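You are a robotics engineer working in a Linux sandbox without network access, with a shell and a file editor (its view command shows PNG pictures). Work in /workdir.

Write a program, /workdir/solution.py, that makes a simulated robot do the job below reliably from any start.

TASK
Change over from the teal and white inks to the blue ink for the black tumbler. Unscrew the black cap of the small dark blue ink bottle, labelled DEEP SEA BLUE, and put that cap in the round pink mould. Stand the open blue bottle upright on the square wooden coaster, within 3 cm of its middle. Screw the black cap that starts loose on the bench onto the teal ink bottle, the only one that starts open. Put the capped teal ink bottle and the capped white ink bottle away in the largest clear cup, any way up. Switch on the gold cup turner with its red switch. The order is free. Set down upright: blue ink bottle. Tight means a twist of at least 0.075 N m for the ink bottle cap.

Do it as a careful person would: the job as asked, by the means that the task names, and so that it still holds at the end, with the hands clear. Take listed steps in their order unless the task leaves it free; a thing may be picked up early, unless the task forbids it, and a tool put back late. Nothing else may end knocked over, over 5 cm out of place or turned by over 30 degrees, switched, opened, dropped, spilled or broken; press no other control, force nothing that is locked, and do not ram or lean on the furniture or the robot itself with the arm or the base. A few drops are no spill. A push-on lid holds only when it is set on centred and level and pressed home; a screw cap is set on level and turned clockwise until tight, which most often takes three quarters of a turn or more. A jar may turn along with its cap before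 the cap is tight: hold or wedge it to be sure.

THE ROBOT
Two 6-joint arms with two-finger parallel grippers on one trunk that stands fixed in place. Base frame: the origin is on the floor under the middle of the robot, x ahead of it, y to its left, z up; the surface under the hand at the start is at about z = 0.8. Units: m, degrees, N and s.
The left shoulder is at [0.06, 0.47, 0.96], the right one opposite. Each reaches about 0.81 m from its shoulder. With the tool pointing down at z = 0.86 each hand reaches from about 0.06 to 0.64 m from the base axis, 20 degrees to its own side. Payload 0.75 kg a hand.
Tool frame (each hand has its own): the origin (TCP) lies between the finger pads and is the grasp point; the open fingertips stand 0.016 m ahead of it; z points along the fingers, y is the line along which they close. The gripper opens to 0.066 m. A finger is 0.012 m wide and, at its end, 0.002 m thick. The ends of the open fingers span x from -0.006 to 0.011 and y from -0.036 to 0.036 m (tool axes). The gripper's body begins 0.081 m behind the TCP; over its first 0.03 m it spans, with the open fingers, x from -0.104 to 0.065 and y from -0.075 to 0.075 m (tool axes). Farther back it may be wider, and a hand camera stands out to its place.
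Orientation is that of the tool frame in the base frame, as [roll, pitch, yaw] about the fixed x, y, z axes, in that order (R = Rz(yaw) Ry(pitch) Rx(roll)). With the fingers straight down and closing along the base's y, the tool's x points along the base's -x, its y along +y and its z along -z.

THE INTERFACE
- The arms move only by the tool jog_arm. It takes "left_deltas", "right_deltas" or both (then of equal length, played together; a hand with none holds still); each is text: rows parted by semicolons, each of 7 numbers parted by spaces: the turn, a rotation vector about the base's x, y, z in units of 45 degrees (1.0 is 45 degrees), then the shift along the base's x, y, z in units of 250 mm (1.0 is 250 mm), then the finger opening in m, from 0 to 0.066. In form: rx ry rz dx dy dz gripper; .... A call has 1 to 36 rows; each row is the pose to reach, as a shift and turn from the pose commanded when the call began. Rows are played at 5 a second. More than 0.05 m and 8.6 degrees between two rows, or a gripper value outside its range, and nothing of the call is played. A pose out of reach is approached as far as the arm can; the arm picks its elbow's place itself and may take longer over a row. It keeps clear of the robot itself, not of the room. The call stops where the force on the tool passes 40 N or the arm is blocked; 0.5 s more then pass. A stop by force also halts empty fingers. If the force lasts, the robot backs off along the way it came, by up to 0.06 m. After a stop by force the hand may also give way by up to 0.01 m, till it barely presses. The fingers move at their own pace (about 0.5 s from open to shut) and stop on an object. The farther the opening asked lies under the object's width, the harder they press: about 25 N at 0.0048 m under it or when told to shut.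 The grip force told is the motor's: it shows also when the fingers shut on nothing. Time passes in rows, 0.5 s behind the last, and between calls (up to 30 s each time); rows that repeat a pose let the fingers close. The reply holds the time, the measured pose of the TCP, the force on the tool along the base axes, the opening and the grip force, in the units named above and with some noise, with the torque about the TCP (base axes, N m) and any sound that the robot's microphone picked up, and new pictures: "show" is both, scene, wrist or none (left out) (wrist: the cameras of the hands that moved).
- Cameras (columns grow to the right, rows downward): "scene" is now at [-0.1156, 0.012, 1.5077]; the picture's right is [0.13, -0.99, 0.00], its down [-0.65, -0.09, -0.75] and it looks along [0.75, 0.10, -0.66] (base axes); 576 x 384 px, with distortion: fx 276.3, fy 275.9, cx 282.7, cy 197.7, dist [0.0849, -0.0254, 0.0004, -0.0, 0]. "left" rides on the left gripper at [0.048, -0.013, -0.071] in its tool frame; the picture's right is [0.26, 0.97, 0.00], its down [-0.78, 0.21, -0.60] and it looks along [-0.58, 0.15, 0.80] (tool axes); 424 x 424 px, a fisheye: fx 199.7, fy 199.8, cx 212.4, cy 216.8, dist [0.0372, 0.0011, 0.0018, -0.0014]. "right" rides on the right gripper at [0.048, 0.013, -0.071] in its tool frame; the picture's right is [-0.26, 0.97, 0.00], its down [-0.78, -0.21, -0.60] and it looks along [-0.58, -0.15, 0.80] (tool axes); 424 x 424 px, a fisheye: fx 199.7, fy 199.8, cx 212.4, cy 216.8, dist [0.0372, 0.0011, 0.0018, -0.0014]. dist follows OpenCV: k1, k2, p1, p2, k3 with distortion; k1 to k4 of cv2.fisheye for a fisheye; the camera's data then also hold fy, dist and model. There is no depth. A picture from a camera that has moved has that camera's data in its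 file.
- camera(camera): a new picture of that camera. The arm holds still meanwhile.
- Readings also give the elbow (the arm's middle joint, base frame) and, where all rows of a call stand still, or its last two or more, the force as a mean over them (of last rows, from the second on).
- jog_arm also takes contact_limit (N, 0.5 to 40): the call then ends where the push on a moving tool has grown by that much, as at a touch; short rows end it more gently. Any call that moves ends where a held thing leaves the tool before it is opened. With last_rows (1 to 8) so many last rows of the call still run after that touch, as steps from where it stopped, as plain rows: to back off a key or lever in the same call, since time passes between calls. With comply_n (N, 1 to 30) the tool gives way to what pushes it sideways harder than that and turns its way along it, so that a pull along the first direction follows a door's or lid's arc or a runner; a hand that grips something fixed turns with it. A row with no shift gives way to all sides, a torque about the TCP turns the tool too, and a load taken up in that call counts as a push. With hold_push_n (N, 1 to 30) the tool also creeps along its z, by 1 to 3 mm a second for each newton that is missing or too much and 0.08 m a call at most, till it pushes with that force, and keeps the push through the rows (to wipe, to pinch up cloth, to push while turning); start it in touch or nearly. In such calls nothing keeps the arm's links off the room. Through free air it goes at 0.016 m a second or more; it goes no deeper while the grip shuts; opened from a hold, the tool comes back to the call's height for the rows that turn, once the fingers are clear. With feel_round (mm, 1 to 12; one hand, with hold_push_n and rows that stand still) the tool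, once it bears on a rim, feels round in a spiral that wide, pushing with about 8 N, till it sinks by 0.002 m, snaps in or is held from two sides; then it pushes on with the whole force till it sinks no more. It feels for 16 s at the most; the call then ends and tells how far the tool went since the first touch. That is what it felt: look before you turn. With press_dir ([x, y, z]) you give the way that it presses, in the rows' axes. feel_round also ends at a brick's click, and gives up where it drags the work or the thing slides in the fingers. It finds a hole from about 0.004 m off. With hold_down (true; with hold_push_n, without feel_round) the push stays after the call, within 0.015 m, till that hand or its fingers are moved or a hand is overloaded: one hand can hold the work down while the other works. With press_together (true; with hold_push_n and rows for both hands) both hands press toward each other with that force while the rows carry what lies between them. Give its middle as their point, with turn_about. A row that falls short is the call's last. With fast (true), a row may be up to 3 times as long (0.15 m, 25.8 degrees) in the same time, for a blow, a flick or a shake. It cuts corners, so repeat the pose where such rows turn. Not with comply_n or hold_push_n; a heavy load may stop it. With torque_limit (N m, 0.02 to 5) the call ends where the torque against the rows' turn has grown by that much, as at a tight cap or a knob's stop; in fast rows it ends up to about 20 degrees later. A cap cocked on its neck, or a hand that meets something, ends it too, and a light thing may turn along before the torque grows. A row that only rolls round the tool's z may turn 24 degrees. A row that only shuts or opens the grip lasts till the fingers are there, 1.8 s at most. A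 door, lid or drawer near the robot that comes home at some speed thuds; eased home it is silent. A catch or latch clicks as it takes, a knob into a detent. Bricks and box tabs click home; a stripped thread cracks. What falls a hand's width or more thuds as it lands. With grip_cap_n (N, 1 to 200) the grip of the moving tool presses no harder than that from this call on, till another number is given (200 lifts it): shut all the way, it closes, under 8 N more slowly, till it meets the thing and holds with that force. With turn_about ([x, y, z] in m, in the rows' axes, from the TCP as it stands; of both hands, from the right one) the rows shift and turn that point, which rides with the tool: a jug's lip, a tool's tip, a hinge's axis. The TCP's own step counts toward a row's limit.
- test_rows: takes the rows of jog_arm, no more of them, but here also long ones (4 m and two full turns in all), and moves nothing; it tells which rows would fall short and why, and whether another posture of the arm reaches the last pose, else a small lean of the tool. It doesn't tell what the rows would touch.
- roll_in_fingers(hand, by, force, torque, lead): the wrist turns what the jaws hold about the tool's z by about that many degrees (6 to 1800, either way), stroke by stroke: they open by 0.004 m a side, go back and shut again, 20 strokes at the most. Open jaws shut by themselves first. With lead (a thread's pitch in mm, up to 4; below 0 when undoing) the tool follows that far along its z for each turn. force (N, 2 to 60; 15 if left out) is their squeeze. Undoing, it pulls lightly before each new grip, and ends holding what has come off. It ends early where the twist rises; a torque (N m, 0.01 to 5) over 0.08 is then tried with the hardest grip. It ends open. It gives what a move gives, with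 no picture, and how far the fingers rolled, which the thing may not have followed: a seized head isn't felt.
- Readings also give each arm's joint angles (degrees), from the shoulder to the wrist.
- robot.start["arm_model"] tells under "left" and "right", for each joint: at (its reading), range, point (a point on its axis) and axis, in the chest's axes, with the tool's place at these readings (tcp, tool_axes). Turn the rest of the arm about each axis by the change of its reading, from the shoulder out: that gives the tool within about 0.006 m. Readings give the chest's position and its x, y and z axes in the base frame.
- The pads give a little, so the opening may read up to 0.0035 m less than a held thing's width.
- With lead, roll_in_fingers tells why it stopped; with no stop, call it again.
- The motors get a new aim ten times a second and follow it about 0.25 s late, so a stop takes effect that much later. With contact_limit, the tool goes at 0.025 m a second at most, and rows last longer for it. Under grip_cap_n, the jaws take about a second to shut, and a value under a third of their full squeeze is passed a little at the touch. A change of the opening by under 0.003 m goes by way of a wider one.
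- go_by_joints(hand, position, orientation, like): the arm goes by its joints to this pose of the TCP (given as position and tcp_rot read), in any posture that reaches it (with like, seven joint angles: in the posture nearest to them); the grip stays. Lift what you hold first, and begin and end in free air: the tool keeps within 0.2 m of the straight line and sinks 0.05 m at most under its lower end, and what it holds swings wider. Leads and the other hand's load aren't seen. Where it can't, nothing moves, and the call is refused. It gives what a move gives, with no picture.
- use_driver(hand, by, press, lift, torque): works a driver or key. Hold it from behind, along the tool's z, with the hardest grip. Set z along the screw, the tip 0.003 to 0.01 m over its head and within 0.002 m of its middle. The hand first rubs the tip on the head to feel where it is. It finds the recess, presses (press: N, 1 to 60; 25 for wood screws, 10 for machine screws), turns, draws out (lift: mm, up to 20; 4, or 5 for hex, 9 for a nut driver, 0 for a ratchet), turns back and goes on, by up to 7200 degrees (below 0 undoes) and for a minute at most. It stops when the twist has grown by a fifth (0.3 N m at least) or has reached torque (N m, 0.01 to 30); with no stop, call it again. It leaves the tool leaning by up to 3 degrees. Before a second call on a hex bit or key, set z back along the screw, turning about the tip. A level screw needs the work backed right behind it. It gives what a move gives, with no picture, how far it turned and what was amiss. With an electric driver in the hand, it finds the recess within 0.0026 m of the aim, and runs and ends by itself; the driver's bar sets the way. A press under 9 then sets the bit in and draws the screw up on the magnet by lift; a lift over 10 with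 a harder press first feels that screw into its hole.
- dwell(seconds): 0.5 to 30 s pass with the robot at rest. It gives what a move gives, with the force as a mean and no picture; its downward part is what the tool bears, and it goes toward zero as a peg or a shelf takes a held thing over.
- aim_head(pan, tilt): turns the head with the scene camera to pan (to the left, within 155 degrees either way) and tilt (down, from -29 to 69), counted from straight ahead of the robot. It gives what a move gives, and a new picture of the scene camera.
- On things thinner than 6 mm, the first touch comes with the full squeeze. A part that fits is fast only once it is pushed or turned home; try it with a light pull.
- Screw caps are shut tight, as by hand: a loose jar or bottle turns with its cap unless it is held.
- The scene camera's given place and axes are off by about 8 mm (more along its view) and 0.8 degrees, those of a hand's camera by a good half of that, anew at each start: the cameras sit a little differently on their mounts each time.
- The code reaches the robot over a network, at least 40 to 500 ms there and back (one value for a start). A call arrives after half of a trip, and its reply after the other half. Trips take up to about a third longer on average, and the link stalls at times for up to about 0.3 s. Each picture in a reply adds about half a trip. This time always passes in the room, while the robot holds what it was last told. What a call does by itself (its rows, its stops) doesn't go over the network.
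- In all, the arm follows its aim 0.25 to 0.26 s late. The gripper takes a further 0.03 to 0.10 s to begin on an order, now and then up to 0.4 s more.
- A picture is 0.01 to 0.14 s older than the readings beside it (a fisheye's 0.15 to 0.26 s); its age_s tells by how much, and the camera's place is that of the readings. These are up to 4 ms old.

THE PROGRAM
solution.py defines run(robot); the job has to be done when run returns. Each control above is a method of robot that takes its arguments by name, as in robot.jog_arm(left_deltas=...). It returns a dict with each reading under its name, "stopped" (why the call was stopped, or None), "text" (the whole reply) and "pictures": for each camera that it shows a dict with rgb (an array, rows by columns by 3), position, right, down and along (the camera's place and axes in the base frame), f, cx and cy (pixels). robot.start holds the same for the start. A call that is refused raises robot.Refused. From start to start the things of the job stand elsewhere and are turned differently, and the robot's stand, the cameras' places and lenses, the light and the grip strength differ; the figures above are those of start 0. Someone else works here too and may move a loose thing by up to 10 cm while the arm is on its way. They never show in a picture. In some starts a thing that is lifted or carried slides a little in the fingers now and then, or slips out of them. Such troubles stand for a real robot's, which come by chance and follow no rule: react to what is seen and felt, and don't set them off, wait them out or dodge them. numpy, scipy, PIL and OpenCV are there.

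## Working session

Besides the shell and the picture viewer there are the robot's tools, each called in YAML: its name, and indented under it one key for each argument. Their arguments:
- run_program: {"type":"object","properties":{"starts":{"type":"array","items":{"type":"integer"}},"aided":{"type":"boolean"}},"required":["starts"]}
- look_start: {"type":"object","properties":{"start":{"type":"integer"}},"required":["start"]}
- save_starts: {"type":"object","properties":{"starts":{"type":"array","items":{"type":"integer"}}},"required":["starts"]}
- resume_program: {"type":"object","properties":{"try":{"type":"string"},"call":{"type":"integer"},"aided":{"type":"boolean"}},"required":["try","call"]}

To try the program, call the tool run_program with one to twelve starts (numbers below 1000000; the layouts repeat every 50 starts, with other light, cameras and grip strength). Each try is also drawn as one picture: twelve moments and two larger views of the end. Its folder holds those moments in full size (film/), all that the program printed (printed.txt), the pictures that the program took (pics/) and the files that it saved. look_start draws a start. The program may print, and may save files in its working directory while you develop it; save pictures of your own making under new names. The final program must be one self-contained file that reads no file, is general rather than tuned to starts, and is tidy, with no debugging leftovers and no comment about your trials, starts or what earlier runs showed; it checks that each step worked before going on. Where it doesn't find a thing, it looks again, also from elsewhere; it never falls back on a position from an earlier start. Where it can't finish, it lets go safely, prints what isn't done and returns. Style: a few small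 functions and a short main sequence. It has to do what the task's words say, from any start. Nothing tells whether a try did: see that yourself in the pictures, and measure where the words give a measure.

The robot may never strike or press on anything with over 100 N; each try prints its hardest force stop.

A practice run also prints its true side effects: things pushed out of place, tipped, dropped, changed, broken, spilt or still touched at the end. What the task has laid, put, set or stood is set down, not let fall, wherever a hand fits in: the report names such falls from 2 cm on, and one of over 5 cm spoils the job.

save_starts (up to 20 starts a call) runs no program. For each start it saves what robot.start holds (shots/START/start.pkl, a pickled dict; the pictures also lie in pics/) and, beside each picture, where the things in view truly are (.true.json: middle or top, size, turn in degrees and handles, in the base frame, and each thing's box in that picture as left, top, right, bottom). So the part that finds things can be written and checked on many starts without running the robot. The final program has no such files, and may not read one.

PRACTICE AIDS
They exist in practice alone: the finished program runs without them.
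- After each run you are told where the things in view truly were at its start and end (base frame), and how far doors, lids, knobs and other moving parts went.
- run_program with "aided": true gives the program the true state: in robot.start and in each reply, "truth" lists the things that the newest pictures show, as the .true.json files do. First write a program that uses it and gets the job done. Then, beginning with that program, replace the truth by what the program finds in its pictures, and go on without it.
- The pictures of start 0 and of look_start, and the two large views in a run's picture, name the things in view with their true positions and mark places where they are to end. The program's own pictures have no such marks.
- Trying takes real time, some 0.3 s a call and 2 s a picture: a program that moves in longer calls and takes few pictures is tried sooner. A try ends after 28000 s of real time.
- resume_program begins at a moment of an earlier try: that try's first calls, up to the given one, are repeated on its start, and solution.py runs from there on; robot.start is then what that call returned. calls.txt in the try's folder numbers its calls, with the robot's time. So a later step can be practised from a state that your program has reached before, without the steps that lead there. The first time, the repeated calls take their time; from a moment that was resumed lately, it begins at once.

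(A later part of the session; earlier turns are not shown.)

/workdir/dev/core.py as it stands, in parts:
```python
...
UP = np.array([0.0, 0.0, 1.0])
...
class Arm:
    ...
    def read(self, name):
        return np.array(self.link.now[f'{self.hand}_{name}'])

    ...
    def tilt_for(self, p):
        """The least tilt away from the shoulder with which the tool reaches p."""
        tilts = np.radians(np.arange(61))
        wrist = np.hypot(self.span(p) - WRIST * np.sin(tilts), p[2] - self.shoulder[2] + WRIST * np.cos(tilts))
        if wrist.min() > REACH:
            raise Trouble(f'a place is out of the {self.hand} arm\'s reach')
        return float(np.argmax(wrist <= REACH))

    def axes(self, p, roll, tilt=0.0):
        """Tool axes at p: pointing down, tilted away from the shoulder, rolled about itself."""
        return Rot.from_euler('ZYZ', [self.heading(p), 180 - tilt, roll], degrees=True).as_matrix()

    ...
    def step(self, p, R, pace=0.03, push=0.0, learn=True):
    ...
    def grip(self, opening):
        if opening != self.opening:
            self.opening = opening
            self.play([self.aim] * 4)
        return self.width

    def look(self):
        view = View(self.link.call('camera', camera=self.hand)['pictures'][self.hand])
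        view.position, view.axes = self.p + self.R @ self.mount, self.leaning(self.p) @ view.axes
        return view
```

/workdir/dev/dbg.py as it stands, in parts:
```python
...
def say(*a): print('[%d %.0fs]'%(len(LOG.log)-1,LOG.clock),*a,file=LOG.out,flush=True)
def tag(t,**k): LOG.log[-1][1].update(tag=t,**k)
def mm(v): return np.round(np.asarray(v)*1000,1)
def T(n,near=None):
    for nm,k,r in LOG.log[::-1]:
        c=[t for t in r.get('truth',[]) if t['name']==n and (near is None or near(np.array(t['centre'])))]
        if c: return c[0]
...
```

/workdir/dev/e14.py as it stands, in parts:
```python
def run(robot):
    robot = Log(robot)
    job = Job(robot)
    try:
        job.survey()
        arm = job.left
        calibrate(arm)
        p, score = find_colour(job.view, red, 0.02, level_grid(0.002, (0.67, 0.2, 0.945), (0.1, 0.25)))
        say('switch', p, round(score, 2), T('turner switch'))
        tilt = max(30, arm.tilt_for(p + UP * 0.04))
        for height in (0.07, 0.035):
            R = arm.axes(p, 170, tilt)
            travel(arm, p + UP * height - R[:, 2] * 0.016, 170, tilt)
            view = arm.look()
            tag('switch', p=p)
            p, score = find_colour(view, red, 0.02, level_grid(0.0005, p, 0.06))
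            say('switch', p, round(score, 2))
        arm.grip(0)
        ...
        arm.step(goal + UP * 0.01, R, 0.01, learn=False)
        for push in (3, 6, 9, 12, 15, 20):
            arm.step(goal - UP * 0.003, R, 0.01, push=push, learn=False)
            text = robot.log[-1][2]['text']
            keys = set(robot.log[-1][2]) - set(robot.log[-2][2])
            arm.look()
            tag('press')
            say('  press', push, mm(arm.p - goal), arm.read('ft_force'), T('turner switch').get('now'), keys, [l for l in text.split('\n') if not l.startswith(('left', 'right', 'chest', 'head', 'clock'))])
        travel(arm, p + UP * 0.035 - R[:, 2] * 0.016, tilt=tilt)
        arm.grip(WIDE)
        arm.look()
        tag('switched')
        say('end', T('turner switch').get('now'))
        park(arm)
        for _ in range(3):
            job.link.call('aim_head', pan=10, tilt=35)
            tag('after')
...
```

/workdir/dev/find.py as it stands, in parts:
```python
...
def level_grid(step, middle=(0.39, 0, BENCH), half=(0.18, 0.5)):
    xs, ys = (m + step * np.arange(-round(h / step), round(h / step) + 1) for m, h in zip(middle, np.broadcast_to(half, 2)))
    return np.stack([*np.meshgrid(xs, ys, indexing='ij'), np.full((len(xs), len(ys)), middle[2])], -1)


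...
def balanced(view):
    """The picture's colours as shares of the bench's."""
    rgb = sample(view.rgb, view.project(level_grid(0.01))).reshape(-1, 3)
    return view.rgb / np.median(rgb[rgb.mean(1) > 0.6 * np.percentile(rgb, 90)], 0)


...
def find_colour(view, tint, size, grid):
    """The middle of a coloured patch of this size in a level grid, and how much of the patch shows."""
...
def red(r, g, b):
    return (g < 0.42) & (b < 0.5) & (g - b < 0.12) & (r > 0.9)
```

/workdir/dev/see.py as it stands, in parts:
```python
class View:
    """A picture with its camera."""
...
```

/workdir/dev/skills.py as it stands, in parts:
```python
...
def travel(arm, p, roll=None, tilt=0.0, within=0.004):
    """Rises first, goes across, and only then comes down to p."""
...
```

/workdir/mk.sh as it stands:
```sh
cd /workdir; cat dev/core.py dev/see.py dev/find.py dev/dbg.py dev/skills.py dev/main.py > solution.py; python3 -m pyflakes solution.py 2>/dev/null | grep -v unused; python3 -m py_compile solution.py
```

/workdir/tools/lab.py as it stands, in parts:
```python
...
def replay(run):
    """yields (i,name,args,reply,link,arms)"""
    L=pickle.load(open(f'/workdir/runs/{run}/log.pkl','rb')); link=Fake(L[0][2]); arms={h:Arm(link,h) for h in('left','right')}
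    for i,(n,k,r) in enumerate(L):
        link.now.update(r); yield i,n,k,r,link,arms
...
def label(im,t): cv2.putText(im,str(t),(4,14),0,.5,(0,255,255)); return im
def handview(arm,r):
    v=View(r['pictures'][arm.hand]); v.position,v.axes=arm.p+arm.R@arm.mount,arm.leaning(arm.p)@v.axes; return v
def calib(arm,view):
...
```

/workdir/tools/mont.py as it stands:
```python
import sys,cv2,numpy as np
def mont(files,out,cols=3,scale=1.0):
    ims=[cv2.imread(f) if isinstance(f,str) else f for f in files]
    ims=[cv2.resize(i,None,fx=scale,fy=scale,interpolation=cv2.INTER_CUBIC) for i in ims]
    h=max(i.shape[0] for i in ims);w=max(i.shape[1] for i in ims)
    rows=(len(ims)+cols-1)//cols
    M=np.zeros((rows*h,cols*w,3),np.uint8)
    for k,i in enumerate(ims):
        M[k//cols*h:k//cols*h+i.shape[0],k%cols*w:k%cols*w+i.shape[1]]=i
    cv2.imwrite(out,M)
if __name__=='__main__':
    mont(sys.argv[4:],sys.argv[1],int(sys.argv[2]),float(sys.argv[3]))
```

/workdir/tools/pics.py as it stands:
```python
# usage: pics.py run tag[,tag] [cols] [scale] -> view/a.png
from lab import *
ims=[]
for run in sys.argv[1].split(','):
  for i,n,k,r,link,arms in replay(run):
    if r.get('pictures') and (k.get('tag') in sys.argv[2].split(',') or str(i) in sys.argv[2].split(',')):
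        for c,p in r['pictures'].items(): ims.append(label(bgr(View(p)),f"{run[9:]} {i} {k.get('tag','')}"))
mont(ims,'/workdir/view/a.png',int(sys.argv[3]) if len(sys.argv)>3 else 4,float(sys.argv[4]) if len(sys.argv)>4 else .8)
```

```bash
cd /workdir && for s in 5 12 3; do cut -c1-250 runs/020_start$s/debug.txt; done; cd tools && python3 pics.py 020_start5,020_start12,020_start3 switch,press 5 0.9
```

```text
[4 5s] calib left [-4.3  3.4  2.9] 0.94
[4 5s] switch [0.661 0.202 0.945] 0.82 {'name': 'turner switch', 'centre': [0.65, 0.204, 0.941], 'handles': [[0.658, 0.204, 0.946]], 'moves': 'turns', 'axis': [0.0, 1.0, 0.0], 'pivot': [0.65, 0.204, 0.938], 'now': -12.0, 'shut_open': [-12.0, 12.0]}
[10 19s] switch [0.6446 0.2089 0.945 ] 0.85
[14 25s] switch [0.6479 0.2091 0.945 ] 0.83
[18 31s]   press 3 [-0.1  0.8 -1.2] [11.1 -4.9 15.7] -10.7 {'right_mean force', 'left_mean force'} []
[20 32s]   press 6 [-1.7  1.2 -0.7] [11.8 -5.   1.5] -12.0 {'right_moment', 'chest axes', 'right_gripper_width', 'left_ft_force', 'right_position', 'right_tcp_rot', 'right_gripper_force', 'left_gripper_force', 'left_tcp_rot', 'head pan, tilt', 'chest
[22 34s]   press 9 [-1.7  1.4 -1.1] [18.7 -7.1 19.3] -12.0 {'right_moment', 'chest axes', 'right_gripper_width', 'left_ft_force', 'right_position', 'right_tcp_rot', 'right_gripper_force', 'left_gripper_force', 'left_tcp_rot', 'head pan, tilt', 'chest
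[24 36s]   press 12 [-2.   1.5 -1.1] [18.3 -8.5 21.4] -12.0 {'right_moment', 'chest axes', 'right_gripper_width', 'left_ft_force', 'right_position', 'right_tcp_rot', 'right_gripper_force', 'left_gripper_force', 'left_tcp_rot', 'head pan, tilt', 'ches
[26 38s]   press 15 [-2.1  2.  -1.2] [ 20.6 -10.9  23.8] -12.0 {'right_moment', 'chest axes', 'right_gripper_width', 'left_ft_force', 'right_position', 'right_tcp_rot', 'right_gripper_force', 'left_gripper_force', 'left_tcp_rot', 'head pan, tilt', 'c
[4 5s] calib left [0.7 4.4 1.8] 0.95
[4 5s] switch [0.724 0.21  0.945] 0.85 {'name': 'turner switch', 'centre': [0.7, 0.204, 0.941], 'handles': [[0.708, 0.204, 0.946]], 'moves': 'turns', 'axis': [0.0, 1.0, 0.0], 'pivot': [0.7, 0.204, 0.938], 'now': -12.0, 'shut_open': [-12.0, 12.0]}
[10 20s] switch [0.6987 0.2086 0.945 ] 0.84
[14 26s] switch [0.6969 0.2042 0.945 ] 0.17
[18 32s]   press 3 [-1.   0.6 -8.7] [ 6.8 -2.7  8.4] -12.0 {'right_mean force', 'left_mean force'} []
[20 34s]   press 6 [-3.1  1.6 -8.7] [13.4 -6.  -1.4] -12.0 {'left_ft_force', 'right_ft_force', 'chest axes', 'head pan, tilt', 'chest position', 'left_tcp_rot', 'right_gripper_width', "left joints allow a turn about the tool's z of", 'left_gripper_wi
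[22 36s]   press 9 [-4.1  1.7 -8.7] [ 8.7 -2.9  4.8] -12.0 {'left_ft_force', 'right_ft_force', 'chest axes', 'head pan, tilt', 'chest position', 'left_tcp_rot', 'right_gripper_width', "left joints allow a turn about the tool's z of", 'left_gripper_wi
[24 38s]   press 12 [-4.7  1.8 -8.8] [12.  -4.9 10.9] -12.0 {'left_ft_force', 'right_ft_force', 'chest axes', 'head pan, tilt', 'chest position', 'left_tcp_rot', 'right_gripper_width', "left joints allow a turn about the tool's z of", 'left_gripper_w
[26 40s]   press 15 [-5.2  2.1 -8.8] [ 0.1  0.2 12. ] -12.0 {'left_ft_force', 'right_ft_force', 'chest axes', 'head pan, tilt', 'chest position', 'left_tcp_rot', 'right_gripper_width', "left joints allow a turn about the tool's z of", 'left_gripper_w
[3 3s] calib left [ 2.2 -3.6 -0.7] 0.93
[3 3s] switch [0.694 0.209 0.945] 0.79 {'name': 'turner switch', 'centre': [0.7, 0.204, 0.941], 'handles': [[0.708, 0.204, 0.946]], 'moves': 'turns', 'axis': [0.0, 1.0, 0.0], 'pivot': [0.7, 0.204, 0.938], 'now': -12.0, 'shut_open': [-12.0, 12.0]}
[9 17s] switch [0.6995 0.2042 0.945 ] 0.82
[13 22s] switch [0.7001 0.2046 0.945 ] 0.86
[17 28s]   press 3 [-1.9  1.7 -1.7] [ 28.4 -11.6   6.1] -11.5 {'left_mean force', 'right_mean force'} []
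[19 29s]   press 6 [-1.7  1.9 -1.8] [-16.1   7.8   6.6] -11.2 {'right_position', 'left_moment', 'right_tcp_rot', 'left_ft_force', "left joints allow a turn about the tool's z of", 'left_gripper_width', 'right_ft_force', 'left_tcp_rot', 'chest axes', 
[21 31s]   press 9 [-2.9  2.  -2.2] [-10.1   5.2  11.9] -12.0 {'right_position', 'left_moment', 'right_tcp_rot', 'left_ft_force', "left joints allow a turn about the tool's z of", 'left_gripper_width', 'right_ft_force', 'left_tcp_rot', 'chest axes', 
[23 33s]   press 12 [-3.3  2.2 -2.2] [-15.4   6.7  10.9] -12.0 {'right_position', 'left_moment', 'right_tcp_rot', 'left_ft_force', "left joints allow a turn about the tool's z of", 'left_gripper_width', 'right_ft_force', 'left_tcp_rot', 'chest axes',
[25 34s]   press 15 [-3.6  2.2 -2.2] [ 5.2 -1.6 19.2] -12.0 {'right_position', 'left_moment', 'right_tcp_rot', 'left_ft_force', "left joints allow a turn about the tool's z of", 'left_gripper_width', 'right_ft_force', 'left_tcp_rot', 'chest axes', 'r
```

View /workdir/view/a.png

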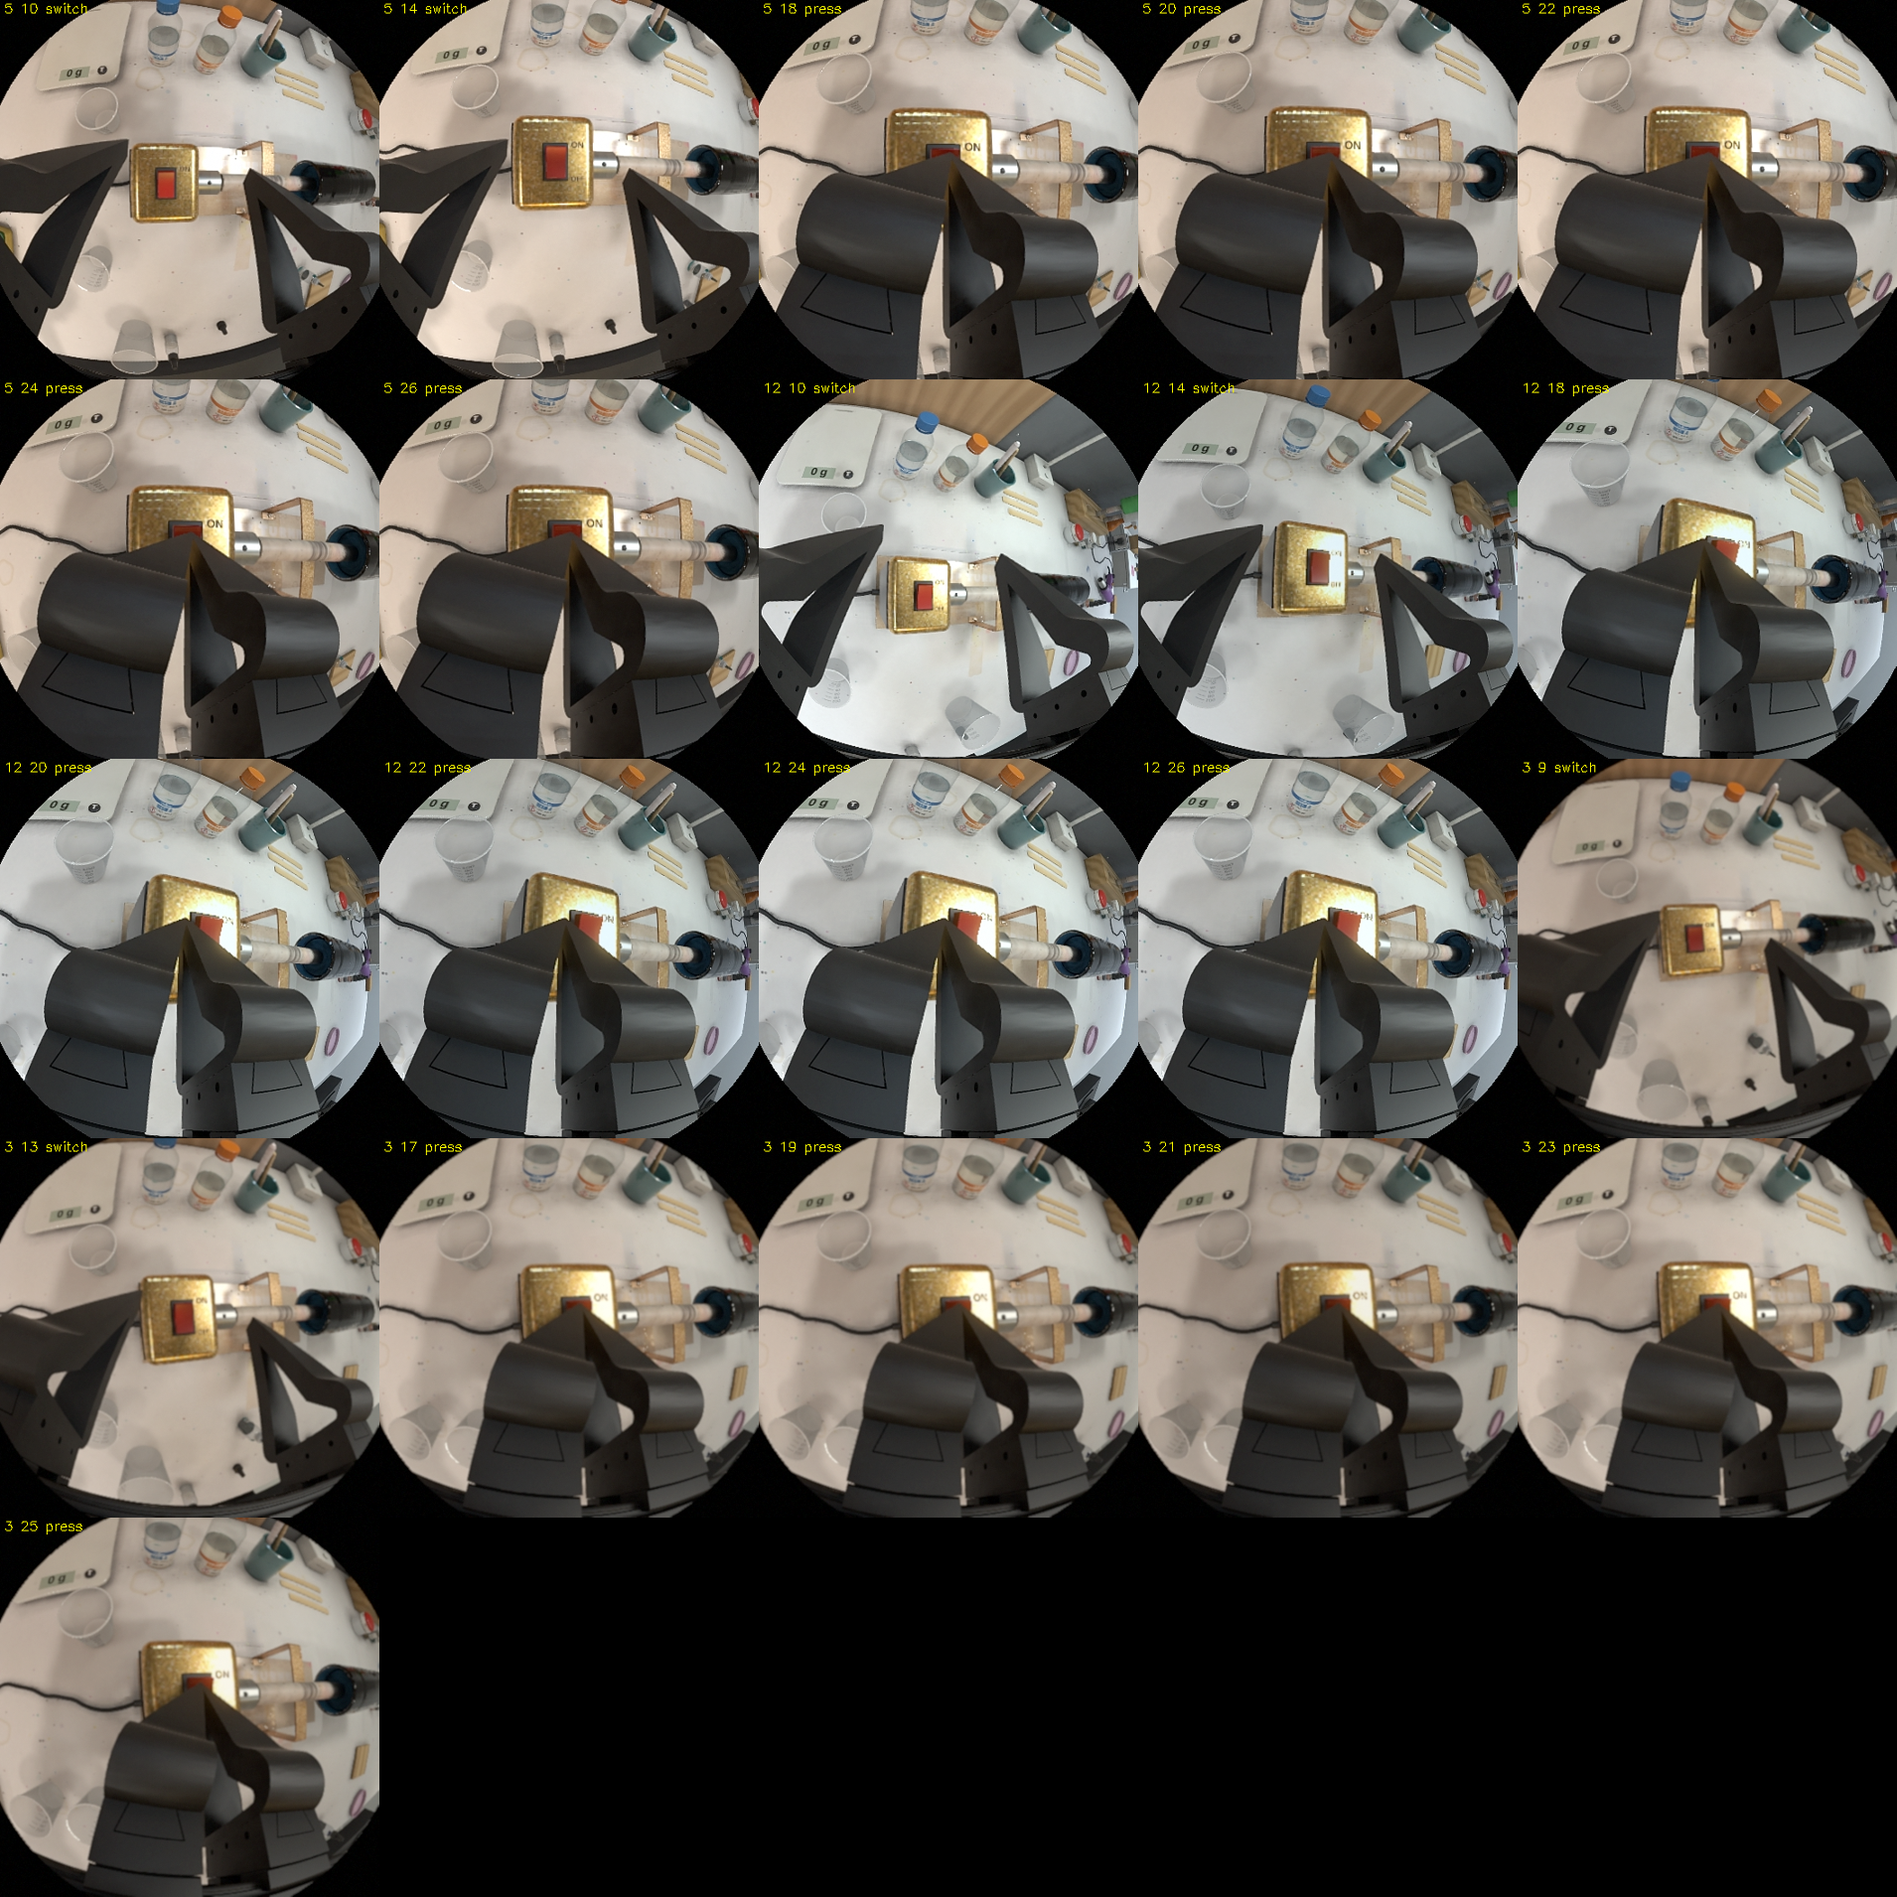

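```bash
cd /workdir/tools && cat lab.py | head -60 && cat > t_sw.py <<'EOF'
from lab import *
ims=[]
for run in ['020_start5','020_start12','020_start3']:
  for i,n,k,r,link,arms in replay(run):
    a=arms['left'] if isinstance(arms,dict) else arms[0]
    if k.get('tag') in('switch','press') and i<21:
        print(run,i,k['tag'],a.p,link.now['left_tcp_rot'],link.now['left_joint angles'])
        v=View(r['pictures']['left'])
        c=v.rgb[130:260,140:270].astype(np.uint8)[...,::-1]
        ims.append(label(cv2.resize(c,None,fx=3,fy=3,interpolation=cv2.INTER_CUBIC),f'{run[9:]} {i}'))
        if k['tag']=='switch':
            b=balanced(v)[130:260,140:270]; b=b/(b.max(-1,keepdims=True)+.01)
            m=(b[...,0]-b[...,1]-np.maximum(b[...,1]-b[...,2],0)); m=cv2.GaussianBlur(m,None,3); j=np.unravel_index(m.argmax(),m.shape); print('   ',j,b[j],m.max())
mont(ims,'/workdir/view/a.png',4,1)
EOF
python3 t_sw.py
```

```text
import sys,pickle,glob
sys.path.insert(0,'/workdir/tools')
from mont import mont
import os
exec(''.join(open('/workdir/dev/'+f).read() for f in ('core.py','see.py','find.py')))
np.set_printoptions(precision=4,suppress=True,linewidth=200)
def mm(v): return np.round(np.asarray(v)*1000,1)
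class Fake:
    def __init__(s,start): s.now=dict(start)
def replay(run):
    """yields (i,name,args,reply,link,arms)"""
    L=pickle.load(open(f'/workdir/runs/{run}/log.pkl','rb')); link=Fake(L[0][2]); arms={h:Arm(link,h) for h in('left','right')}
    for i,(n,k,r) in enumerate(L):
        link.now.update(r); yield i,n,k,r,link,arms
def bgr(v,gamma=0.8): return (255*(np.clip(v.rgb[:,:,::-1],0,255)/255.)**gamma).astype(np.uint8)
def draw(v,shape,p,R,half=45,k=4,centre=None,gamma=0.7):
    P,n=outline(v,shape,p,R); uv=v.project(p+P@R.T); d,w=edges(v,uv,n,2)
    c=np.clip(np.round((uv.min(0)+uv.max(0))/2 if centre is None else centre),0,600).astype(int)
    hx,hy=np.broadcast_to(half,2)
    im=cv2.copyMakeBorder(bgr(v,gamma),400,800,400,800,0)[c[1]+400-hy:c[1]+400+hy,c[0]+400-hx:c[0]+400+hx]
    im=cv2.resize(im,None,fx=k,fy=k,interpolation=cv2.INTER_CUBIC)
    for u,a,b in zip(uv,d,w):
        q=((u-c+[hx,hy]+.5)*k-.5); cv2.circle(im,tuple(int(round(x)) for x in q),1,(0,255,0) if abs(a)<1 and b>.4 else (0,0,255),-1)
    return im
def label(im,t): cv2.putText(im,str(t),(4,14),0,.5,(0,255,255)); return im
def handview(arm,r):
    v=View(r['pictures'][arm.hand]); v.position,v.axes=arm.p+arm.R@arm.mount,arm.leaning(arm.p)@v.axes; return v
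def calib(arm,view):
    shape=finger_shape(WIDE); px,sc=match(view,shape,arm.p,arm.R,20)
    p,_,score=fit([view],shape,slide([view],arm.p,px,arm.R.T[:2]),arm.R,0.01,0.01,(10,8,6,4,3,2,2))
    arm.mount=arm.mount+(arm.p-p)@arm.R
020_start5 10 switch [0.6533 0.2056 1.0238] [173.8, -32.0, -12.2] [24.1, 42.4, 0.0, 37.9, -0.2, 67.1, -169.9]
    (np.int64(83), np.int64(45)) [0.9888 0.2373 0.1881] 0.697419
020_start5 14 switch [0.6367 0.2119 0.9951] [173.9, -30.4, -12.4] [24.1, 37.3, 0.0, 52.1, 0.1, 59.6, -170.0]
    (np.int64(60), np.int64(54)) [0.9838 0.2774 0.2546] 0.65380806
020_start5 18 press [0.6453 0.2133 0.9575] [174.3, -30.2, -12.5] [23.7, 39.9, 0.0, 54.5, 0.1, 54.9, -170.5]
020_start5 20 press [0.6437 0.2137 0.958 ] [174.2, -30.0, -12.5] [23.6, 39.6, 0.0, 54.9, 0.2, 55.0, -170.5]
020_start12 10 switch [0.7132 0.2146 1.0264] [169.3, -46.1, -6.6] [21.4, 46.1, 0.0, 36.8, -0.1, 50.1, -169.8]
    (np.int64(117), np.int64(44)) [0.9883 0.2853 0.2298] 0.6411045
020_start12 14 switch [0.6884 0.2138 0.9911] [169.6, -46.0, -7.7] [22.2, 38.8, 0.0, 56.8, -0.2, 37.5, -169.8]
    (np.int64(79), np.int64(58)) [0.9855 0.3857 0.2926] 0.47481
020_start12 18 press [0.69   0.2092 0.9472] [169.4, -45.3, -7.4] [22.6, 41.6, 0.0, 59.9, -0.5, 32.3, -169.0]
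020_start12 20 press [0.6879 0.2102 0.9472] [169.8, -44.8, -7.8] [22.6, 41.2, 0.0, 60.3, -0.6, 32.8, -169.1]
020_start3 9 switch [0.6855 0.2122 1.0303] [171.3, -39.5, -8.9] [22.4, 43.9, 0.0, 36.9, 0.1, 58.9, -169.8]
    (np.int64(73), np.int64(58)) [0.985  0.2906 0.2408] 0.6196805
020_start3 13 switch [0.6901 0.2087 0.9944] [172.4, -37.3, -9.7] [22.6, 47.4, 0.0, 36.3, -0.4, 58.3, -169.6]
    (np.int64(75), np.int64(63)) [0.9856 0.2756 0.2212] 0.64574665
020_start3 17 press [0.6941 0.21   0.9559] [172.4, -36.9, -10.2] [22.2, 48.2, 0.0, 42.0, 0.4, 52.2, -170.7]
020_start3 19 press [0.6943 0.2102 0.9558] [172.4, -36.9, -10.2] [22.2, 48.2, 0.0, 42.1, 0.4, 52.0, -170.7]
```

View /workdir/view/a.png

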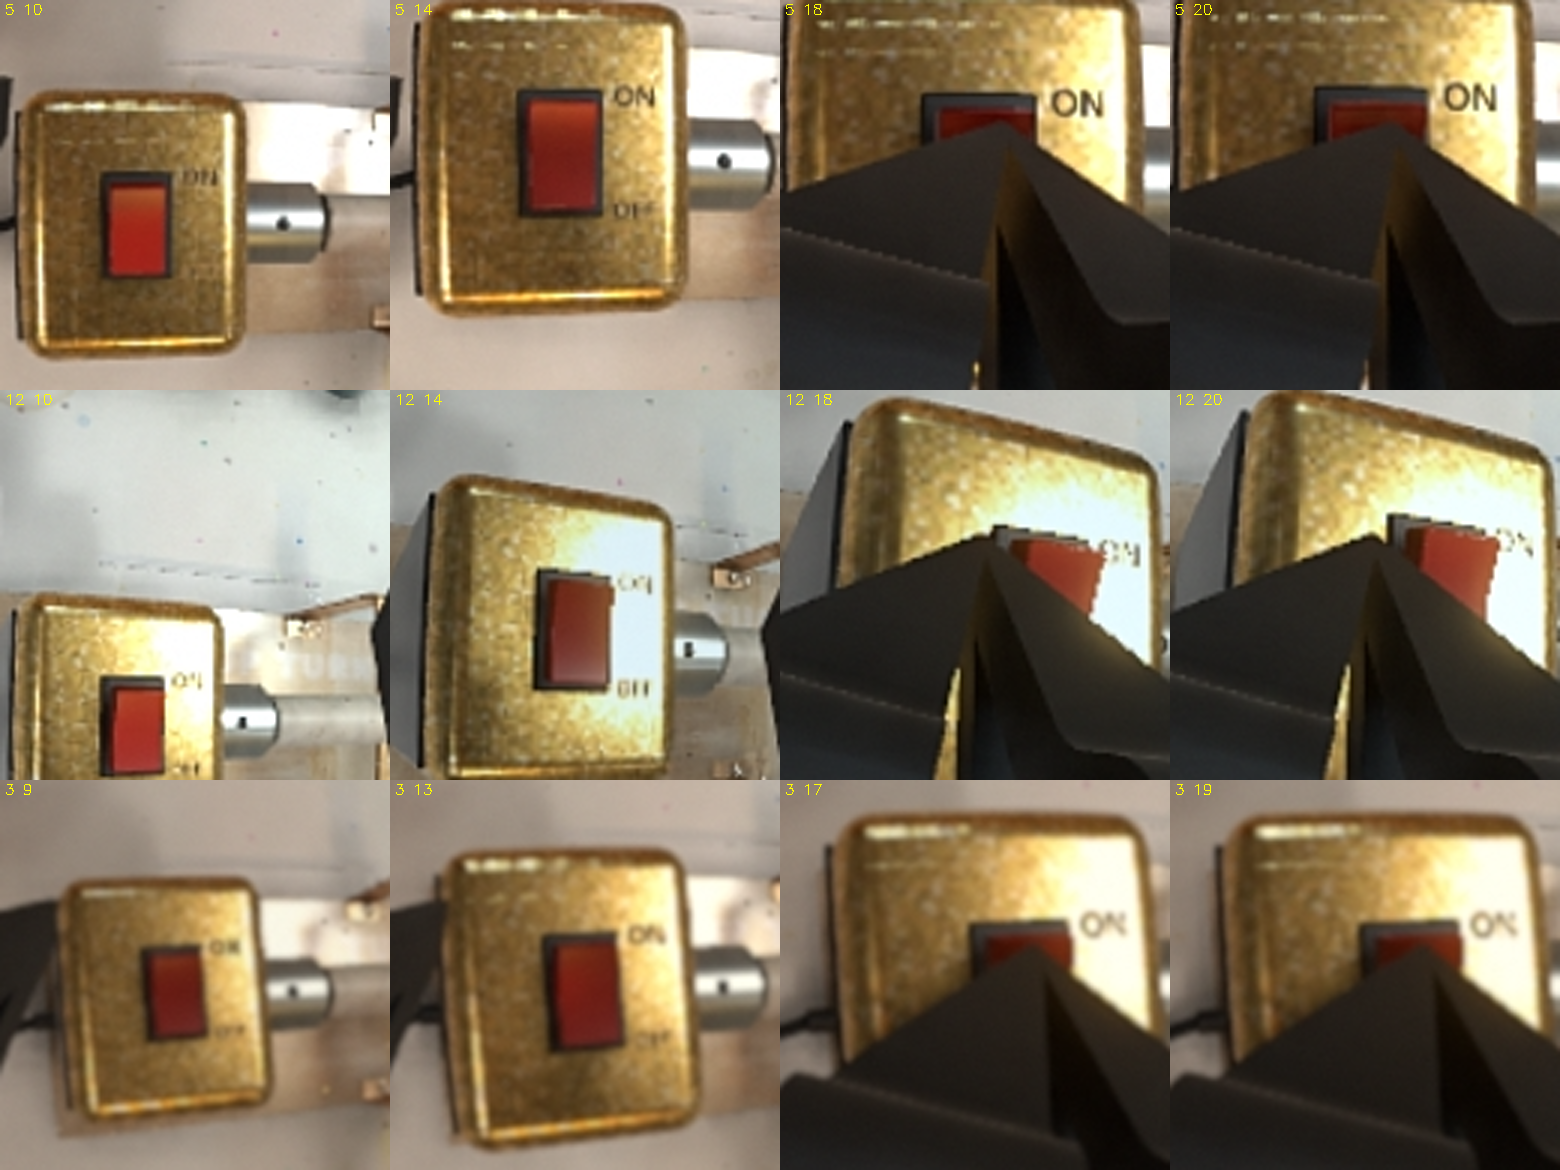

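```bash
cd /workdir && python3 - <<'EOF'
import re
s=open('dev/find.py').read()
s=s.replace("return (g < 0.42) & (b < 0.5) & (g - b < 0.12) & (r > 0.9)","return (g < 0.58) & (b < 0.58) & (g - b < 0.2) & (r > 0.9)")
open('dev/find.py','w').write(s)
s=open('dev/e14.py').read()
a=s.index("        tilt = max(30"); b=s.index("        travel(arm, p + UP * 0.035 - R")
s=s[:a]+'''        for height in (0.07, 0.03, 0.015):
            tilt = max(25, arm.tilt_for(p + UP * height))
            R = arm.axes(p, 170, tilt)
            travel(arm, p + UP * height - R[:, 2] * 0.016, 170, tilt)
            view = arm.look()
            tag('switch', p=p)
            p, score = find_colour(view, red, 0.02, level_grid(0.0005, p, 0.06))
            say('switch', p, round(score, 2), tilt)
        arm.grip(0)
        goal = p + [0.011, 0, 0] - R[:, 2] * 0.016
        arm.step(goal + UP * 0.012, R, 0.01, learn=False)
        for push in (0, 3, 6, 9):
            arm.step(goal - UP * 0.003, R, 0.005, push=push, learn=False)
            text = robot.log[-1][2]['text']
            arm.look()
            tag('press')
            say('  press', push, mm(arm.p - goal), arm.read('ft_force'), T('turner switch').get('now'), [l for l in text.split('\\n') if not l.startswith(('left', 'right', 'chest', 'head', 'clock'))])
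'''+s[b:]
open('dev/e14.py','w').write(s)
EOF
cat dev/core.py dev/see.py dev/find.py dev/dbg.py dev/skills.py dev/main.py dev/e14.py > solution.py
```

```text
(no output)
```

run_program:
  starts: [5,12,3]
  aided: true

```text
start 5: the program crashed; ended at 39 s after 27 calls; force stops 0; side effects: turner switch is still touched; picture: runs/021_start5/film.png
truly, at the start (base frame, m): blue ink bottle middle [0.3, -0.15, 0.843], turned -90.0 degrees; coaster mould middle [0.281, -0.427, 0.807], turned -15.0 degrees; wooden coaster middle [0.338, -0.241, 0.806], turned -87.0 degrees; teal ink bottle middle [0.424, -0.134, 0.843], turned 148.0 degrees; large mixing cup middle [0.33, 0.274, 0.845], turned 4.0 degrees; white ink bottle middle [0.3, 0.2, 0.843], turned -90.0 degrees; turner switch middle [0.65, 0.204, 0.941], turned to -12.0 degrees (shut -12.0, open 12.0); ink bottle cap middle [0.3, -0.15, 0.873], turned -90.0 degrees; ink bottle cap middle [0.3, 0.2, 0.873], turned -90.0 degrees; ink bottle cap middle [0.32, 0.08, 0.817], turned -90.0 degrees
truly, at the end (base frame, m): blue ink bottle middle [0.3, -0.15, 0.843], turned -90.0 degrees; coaster mould middle [0.281, -0.427, 0.807], turned -15.0 degrees; wooden coaster middle [0.338, -0.241, 0.806], turned -87.0 degrees; teal ink bottle middle [0.424, -0.134, 0.843], turned 148.0 degrees; large mixing cup middle [0.33, 0.274, 0.845], turned 4.0 degrees; white ink bottle middle [0.3, 0.2, 0.843], turned -90.0 degrees; drive socket middle [0.65, 0.153, 0.896], turned to 77.3 degrees (shut 0.0, open 360.0); cup turner middle [0.649, 0.084, 0.869], turned -90.0 degrees; mixing cup middle [0.755, 0.3, 0.833], turned -81.0 degrees; mixing cup middle [0.515, 0.32, 0.833], turned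 -94.0 degrees; lid middle [0.889, 0.21, 0.933], turned -97.0 degrees; lid middle [0.882, 0.125, 0.933], turned -78.0 degrees; fast resin bottle middle [0.889, 0.21, 0.869], turned -97.0 degrees; fast hardener bottle middle [0.882, 0.125, 0.869], turned -78.0 degrees; kitchen scale tare button middle [0.849, 0.315, 0.819], slid to -0.0 (shut 0.0, open 0.002); mixing cup middle [0.525, 0.405, 0.833], turned -108.0 degrees
truly, parts that move: turner switch turns from -12 (shut) to 12 (open) degrees: -12 at the start, -12 to 12 on the way, 12 at the end; drive socket turns from 0 (shut) to 360 (open) degrees: 0 at the start, 0 to 77.3 on the way, 77.3 at the end; kitchen scale tare button slides from 0 (shut) to 2 (open) mm: -0 at the start, -0 to -0 on the way, -0 at the end
Traceback (most recent call last):
  File "solution.py", line 46, in call
    reply = getattr(self.robot, control)(**arguments)
  File "solution.py", line 446, in f
    r=getattr(s.robot,name)(**k); s.log.append((name,k,r)); s.clock=r.get('clock',s.clock)
Refused: row 1 steps farther than a row can; nothing moved

During handling of the above exception, another exception occurred:

Traceback (most recent call last):
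  File "solution.py", line 910, in run
    travel(arm, p + UP * 0.035 - R[:, 2] * 0.016, tilt=tilt)
    ~~~~~~^^^^^^^^^^^^^^^^^^^^^^^^^^^^^^^^^^^^^^^^^^^^^^^^^^
  File "solution.py", line 525, in travel
    arm.move(spot, arm.axes(spot, arm.roll, max(tilt, arm.tilt_for(spot))), within if spot is p else 0.015, 2)
    ~~~~~~~~^^^^^^^^^^^^^^^^^^^^^^^^^^^^^^^^^^^^^^^^^^^^^^^^^^^^^^^^^^^^^^^^^^^^^^^^^^^^^^^^^^^^^^^^^^^^^^^^^^
  File "solution.py", line 177, in move
    self.step(p, R, pace)
    ~~~~~~~~~^^^^^^^^^^^^
  File "solution.py", line 167, in step
    if self.play(poses)['stopped']:
       ~~~~~~~~~^^^^^^^
  File "solution.py", line 150, in play
    reply = self.link.call('jog_arm', **options)
  File "solution.py", line 48, in call
    raise Trouble(f'{control} was refused: {refusal}')
<run_path>.Trouble: jog_arm was refused: row 1 steps farther than a row can; nothing moved

start 12: the program crashed; ended at 41 s after 27 calls; force stops 0; side effects: turner switch is still touched; picture: runs/021_start12/film.png
truly, at the start (base frame, m): blue ink bottle middle [0.35, -0.15, 0.843], turned -90.0 degrees; coaster mould middle [0.421, -0.404, 0.807], turned 128.0 degrees; wooden coaster middle [0.475, -0.199, 0.806], turned -11.0 degrees; teal ink bottle middle [0.45, -0.083, 0.843], turned -130.0 degrees; large mixing cup middle [0.438, 0.083, 0.845], turned -92.0 degrees; white ink bottle middle [0.35, 0.2, 0.843], turned -90.0 degrees; turner switch middle [0.7, 0.204, 0.941], turned to -12.0 degrees (shut -12.0, open 12.0); ink bottle cap middle [0.35, -0.15, 0.873], turned -90.0 degrees; ink bottle cap middle [0.35, 0.2, 0.873], turned -90.0 degrees; ink bottle cap middle [0.37, 0.08, 0.817], turned -90.0 degrees
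truly, at the end (base frame, m): blue ink bottle middle [0.35, -0.15, 0.843], turned -90.0 degrees; coaster mould middle [0.421, -0.404, 0.807], turned 128.0 degrees; wooden coaster middle [0.475, -0.199, 0.806], turned -11.0 degrees; teal ink bottle middle [0.45, -0.083, 0.843], turned -130.0 degrees; large mixing cup middle [0.438, 0.083, 0.845], turned -92.0 degrees; white ink bottle middle [0.35, 0.2, 0.843], turned -90.0 degrees; turner switch middle [0.7, 0.204, 0.941], turned to 12.0 degrees (shut -12.0, open 12.0); drive socket middle [0.7, 0.153, 0.896], turned to 94.9 degrees (shut 0.0, open 360.0); cup turner middle [0.699, 0.083, 0.869], turned -90.0 degrees; mixing cup middle [0.805, 0.3, 0.833], turned -81.0 degrees; mixing cup middle [0.565, 0.32, 0.833], turned -94.0 degrees; lid middle [0.939, 0.21, 0.933], turned -97.0 degrees; lid middle [0.932, 0.125, 0.933], turned -78.0 degrees; fast resin bottle middle [0.939, 0.21, 0.869], turned -97.0 degrees; mixing cup middle [0.575, 0.405, 0.833], turned -108.0 degrees; kitchen scale tare button middle [0.899, 0.315, 0.819], slid to -0.0 (shut 0.0, open 0.002)
truly, parts that move: turner switch turns from -12 (shut) to 12 (open) degrees: -12 at the start, -12 to 12 on the way, 12 at the end; drive socket turns from 0 (shut) to 360 (open) degrees: 0 at the start, 0 to 94.9 on the way, 94.9 at the end; kitchen scale tare button slides from 0 (shut) to 2 (open) mm: -0 at the start, -0 to -0 on the way, -0 at the end
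Traceback (most recent call last):
  File "solution.py", line 46, in call
    reply = getattr(self.robot, control)(**arguments)
  File "solution.py", line 446, in f
    r=getattr(s.robot,name)(**k); s.log.append((name,k,r)); s.clock=r.get('clock',s.clock)
Refused: row 1 steps farther than a row can; nothing moved

During handling of the above exception, another exception occurred:

Traceback (most recent call last):
  File "solution.py", line 910, in run
    travel(arm, p + UP * 0.035 - R[:, 2] * 0.016, tilt=tilt)
    ~~~~~~^^^^^^^^^^^^^^^^^^^^^^^^^^^^^^^^^^^^^^^^^^^^^^^^^^
  File "solution.py", line 525, in travel
    arm.move(spot, arm.axes(spot, arm.roll, max(tilt, arm.tilt_for(spot))), within if spot is p else 0.015, 2)
    ~~~~~~~~^^^^^^^^^^^^^^^^^^^^^^^^^^^^^^^^^^^^^^^^^^^^^^^^^^^^^^^^^^^^^^^^^^^^^^^^^^^^^^^^^^^^^^^^^^^^^^^^^^
  File "solution.py", line 177, in move
    self.step(p, R, pace)
    ~~~~~~~~~^^^^^^^^^^^^
  File "solution.py", line 167, in step
    if self.play(poses)['stopped']:
       ~~~~~~~~~^^^^^^^
  File "solution.py", line 150, in play
    reply = self.link.call('jog_arm', **options)
  File "solution.py", line 48, in call
    raise Trouble(f'{control} was refused: {refusal}')
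<run_path>.Trouble: jog_arm was refused: row 1 steps farther than a row can; nothing moved

start 3: the program crashed; ended at 34 s after 25 calls; force stops 0; side effects: turner switch is still touched; picture: runs/021_start3/film.png
truly, at the start (base frame, m): blue ink bottle middle [0.35, -0.15, 0.843], turned -90.0 degrees; coaster mould middle [0.309, -0.4, 0.807], turned 133.0 degrees; wooden coaster middle [0.483, -0.348, 0.806], turned -8.0 degrees; teal ink bottle middle [0.489, 0.069, 0.843], turned -15.0 degrees; large mixing cup middle [0.453, 0.271, 0.845], turned 179.0 degrees; white ink bottle middle [0.35, 0.2, 0.843], turned -90.0 degrees; turner switch middle [0.7, 0.204, 0.941], turned to -12.0 degrees (shut -12.0, open 12.0); ink bottle cap middle [0.35, 0.2, 0.873], turned -90.0 degrees; ink bottle cap middle [0.37, 0.08, 0.817], turned -90.0 degrees; ink bottle cap middle [0.35, -0.15, 0.873], turned -90.0 degrees
truly, at the end (base frame, m): blue ink bottle middle [0.35, -0.15, 0.843], turned -90.0 degrees; coaster mould middle [0.309, -0.4, 0.807], turned 133.0 degrees; wooden coaster middle [0.483, -0.348, 0.806], turned -8.0 degrees; teal ink bottle middle [0.489, 0.069, 0.843], turned -15.0 degrees; large mixing cup middle [0.453, 0.271, 0.845], turned 179.0 degrees; white ink bottle middle [0.35, 0.2, 0.843], turned -90.0 degrees; drive socket middle [0.7, 0.153, 0.896], turned to 85.9 degrees (shut 0.0, open 360.0); cup turner middle [0.699, 0.084, 0.869], turned -90.0 degrees; mixing cup middle [0.805, 0.3, 0.833], turned -81.0 degrees; mixing cup middle [0.565, 0.32, 0.833], turned -94.0 degrees; lid middle [0.939, 0.21, 0.933], turned -97.0 degrees; lid middle [0.932, 0.125, 0.933], turned -78.0 degrees; fast resin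 bottle middle [0.939, 0.21, 0.869], turned -97.0 degrees; kitchen scale tare button middle [0.899, 0.315, 0.819], slid to -0.0 (shut 0.0, open 0.002); mixing cup middle [0.575, 0.405, 0.833], turned -108.0 degrees; fast hardener bottle middle [0.932, 0.125, 0.869], turned -78.0 degrees
truly, parts that move: turner switch turns from -12 (shut) to 12 (open) degrees: -12 at the start, -12 to 12 on the way, 12 at the end; drive socket turns from 0 (shut) to 360 (open) degrees: 0 at the start, 0 to 85.9 on the way, 85.9 at the end; kitchen scale tare button slides from 0 (shut) to 2 (open) mm: -0 at the start, -0 to -0 on the way, -0 at the end
Traceback (most recent call last):
  File "solution.py", line 46, in call
    reply = getattr(self.robot, control)(**arguments)
  File "solution.py", line 446, in f
    r=getattr(s.robot,name)(**k); s.log.append((name,k,r)); s.clock=r.get('clock',s.clock)
Refused: row 1 steps farther than a row can; nothing moved

During handling of the above exception, another exception occurred:

Traceback (most recent call last):
  File "solution.py", line 910, in run
    travel(arm, p + UP * 0.035 - R[:, 2] * 0.016, tilt=tilt)
    ~~~~~~^^^^^^^^^^^^^^^^^^^^^^^^^^^^^^^^^^^^^^^^^^^^^^^^^^
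  File "solution.py", line 525, in travel
    arm.move(spot, arm.axes(spot, arm.roll, max(tilt, arm.tilt_for(spot))), within if spot is p else 0.015, 2)
    ~~~~~~~~^^^^^^^^^^^^^^^^^^^^^^^^^^^^^^^^^^^^^^^^^^^^^^^^^^^^^^^^^^^^^^^^^^^^^^^^^^^^^^^^^^^^^^^^^^^^^^^^^^
  File "solution.py", line 177, in move
    self.step(p, R, pace)
    ~~~~~~~~~^^^^^^^^^^^^
  File "solution.py", line 167, in step
    if self.play(poses)['stopped']:
       ~~~~~~~~~^^^^^^^
  File "solution.py", line 150, in play
    reply = self.link.call('jog_arm', **options)
  File "solution.py", line 48, in call
    raise Trouble(f'{control} was refused: {refusal}')
<run_path>.Trouble: jog_arm was refused: row 1 steps farther than a row can; nothing moved
```

```bash
cd /workdir && for s in 5 12 3; do cut -c1-200 runs/021_start$s/debug.txt; done
```

```text
[4 5s] calib left [-4.3  3.4  2.9] 0.94
[4 5s] switch [0.669 0.203 0.945] 0.89 {'name': 'turner switch', 'centre': [0.65, 0.204, 0.941], 'handles': [[0.658, 0.204, 0.946]], 'moves': 'turns', 'axis': [0.0, 1.0, 0.0], 'pivot': [0.65, 0.204, 0
[10 20s] switch [0.6483 0.2093 0.945 ] 0.93 36.0
[14 25s] switch [0.6477 0.2075 0.945 ] 0.87 26.0
[16 27s] switch [0.6482 0.2085 0.945 ] 0.85 25
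[20 33s]   press 0 [0.4 0.1 2.2] [12.6 -5.4  2.9] -8.8 []
[21 35s] SOUND heard click
[22 35s]   press 3 [-0.1  0.4 -1. ] [-4.4  1.9  7.3] 12.0 ['heard: click']
[24 37s]   press 6 [-0.4  0.5 -0.9] [-13.    5.8   5.1] 12.0 []
[26 38s]   press 9 [-0.5  0.7 -1.1] [ 26.4 -10.1  20.9] 12.0 []
[4 5s] calib left [0.7 4.6 1.8] 0.96
[4 5s] switch [0.73  0.21  0.945] 0.88 {'name': 'turner switch', 'centre': [0.7, 0.204, 0.941], 'handles': [[0.708, 0.204, 0.946]], 'moves': 'turns', 'axis': [0.0, 1.0, 0.0], 'pivot': [0.7, 0.204, 0.9
[10 21s] switch [0.6981 0.2064 0.945 ] 0.89 51.0
[14 27s] switch [0.6968 0.2021 0.945 ] 0.86 39.0
[16 28s] switch [0.6968 0.2006 0.945 ] 0.86 38.0
[19 35s] SOUND heard click
[20 35s]   press 0 [ 0.7  0.3 -2.7] [22.4 -9.4  3.2] 11.9 ['heard: click']
[22 36s]   press 3 [-1.2  0.7 -3. ] [-4.   2.5 -3.5] 12.0 []
[24 38s]   press 6 [-1.3  0.9 -3.4] [21.1 -7.8 16.4] 12.0 []
[26 40s]   press 9 [-1.6  1.1 -3.3] [10.4 -3.2 15.8] 12.0 []
[3 3s] calib left [ 2.2 -3.6 -0.8] 0.93
[3 3s] switch [0.7   0.21  0.945] 0.87 {'name': 'turner switch', 'centre': [0.7, 0.204, 0.941], 'handles': [[0.708, 0.204, 0.946]], 'moves': 'turns', 'axis': [0.0, 1.0, 0.0], 'pivot': [0.7, 0.204, 0.9
[9 18s] switch [0.7002 0.2043 0.945 ] 0.94 43.0
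[12 21s] switch [0.6999 0.2038 0.945 ] 0.92 40.0
[14 23s] switch [0.6999 0.2038 0.945 ] 0.91 38.0
[17 28s] SOUND heard click
[18 28s]   press 0 [ 0.6  0.6 -2.4] [ 30.3 -12.9   6.9] 12.0 ['heard: click']
[20 30s]   press 3 [ 0.5  0.7 -2.4] [11.  -5.3  9.1] 12.0 []
[22 32s]   press 6 [ 0.3  1.  -2.4] [16.6 -7.  13.4] 12.0 []
[24 34s]   press 9 [-0.5  1.3 -2.2] [-4.7  2.1  8.5] 12.0 []
```

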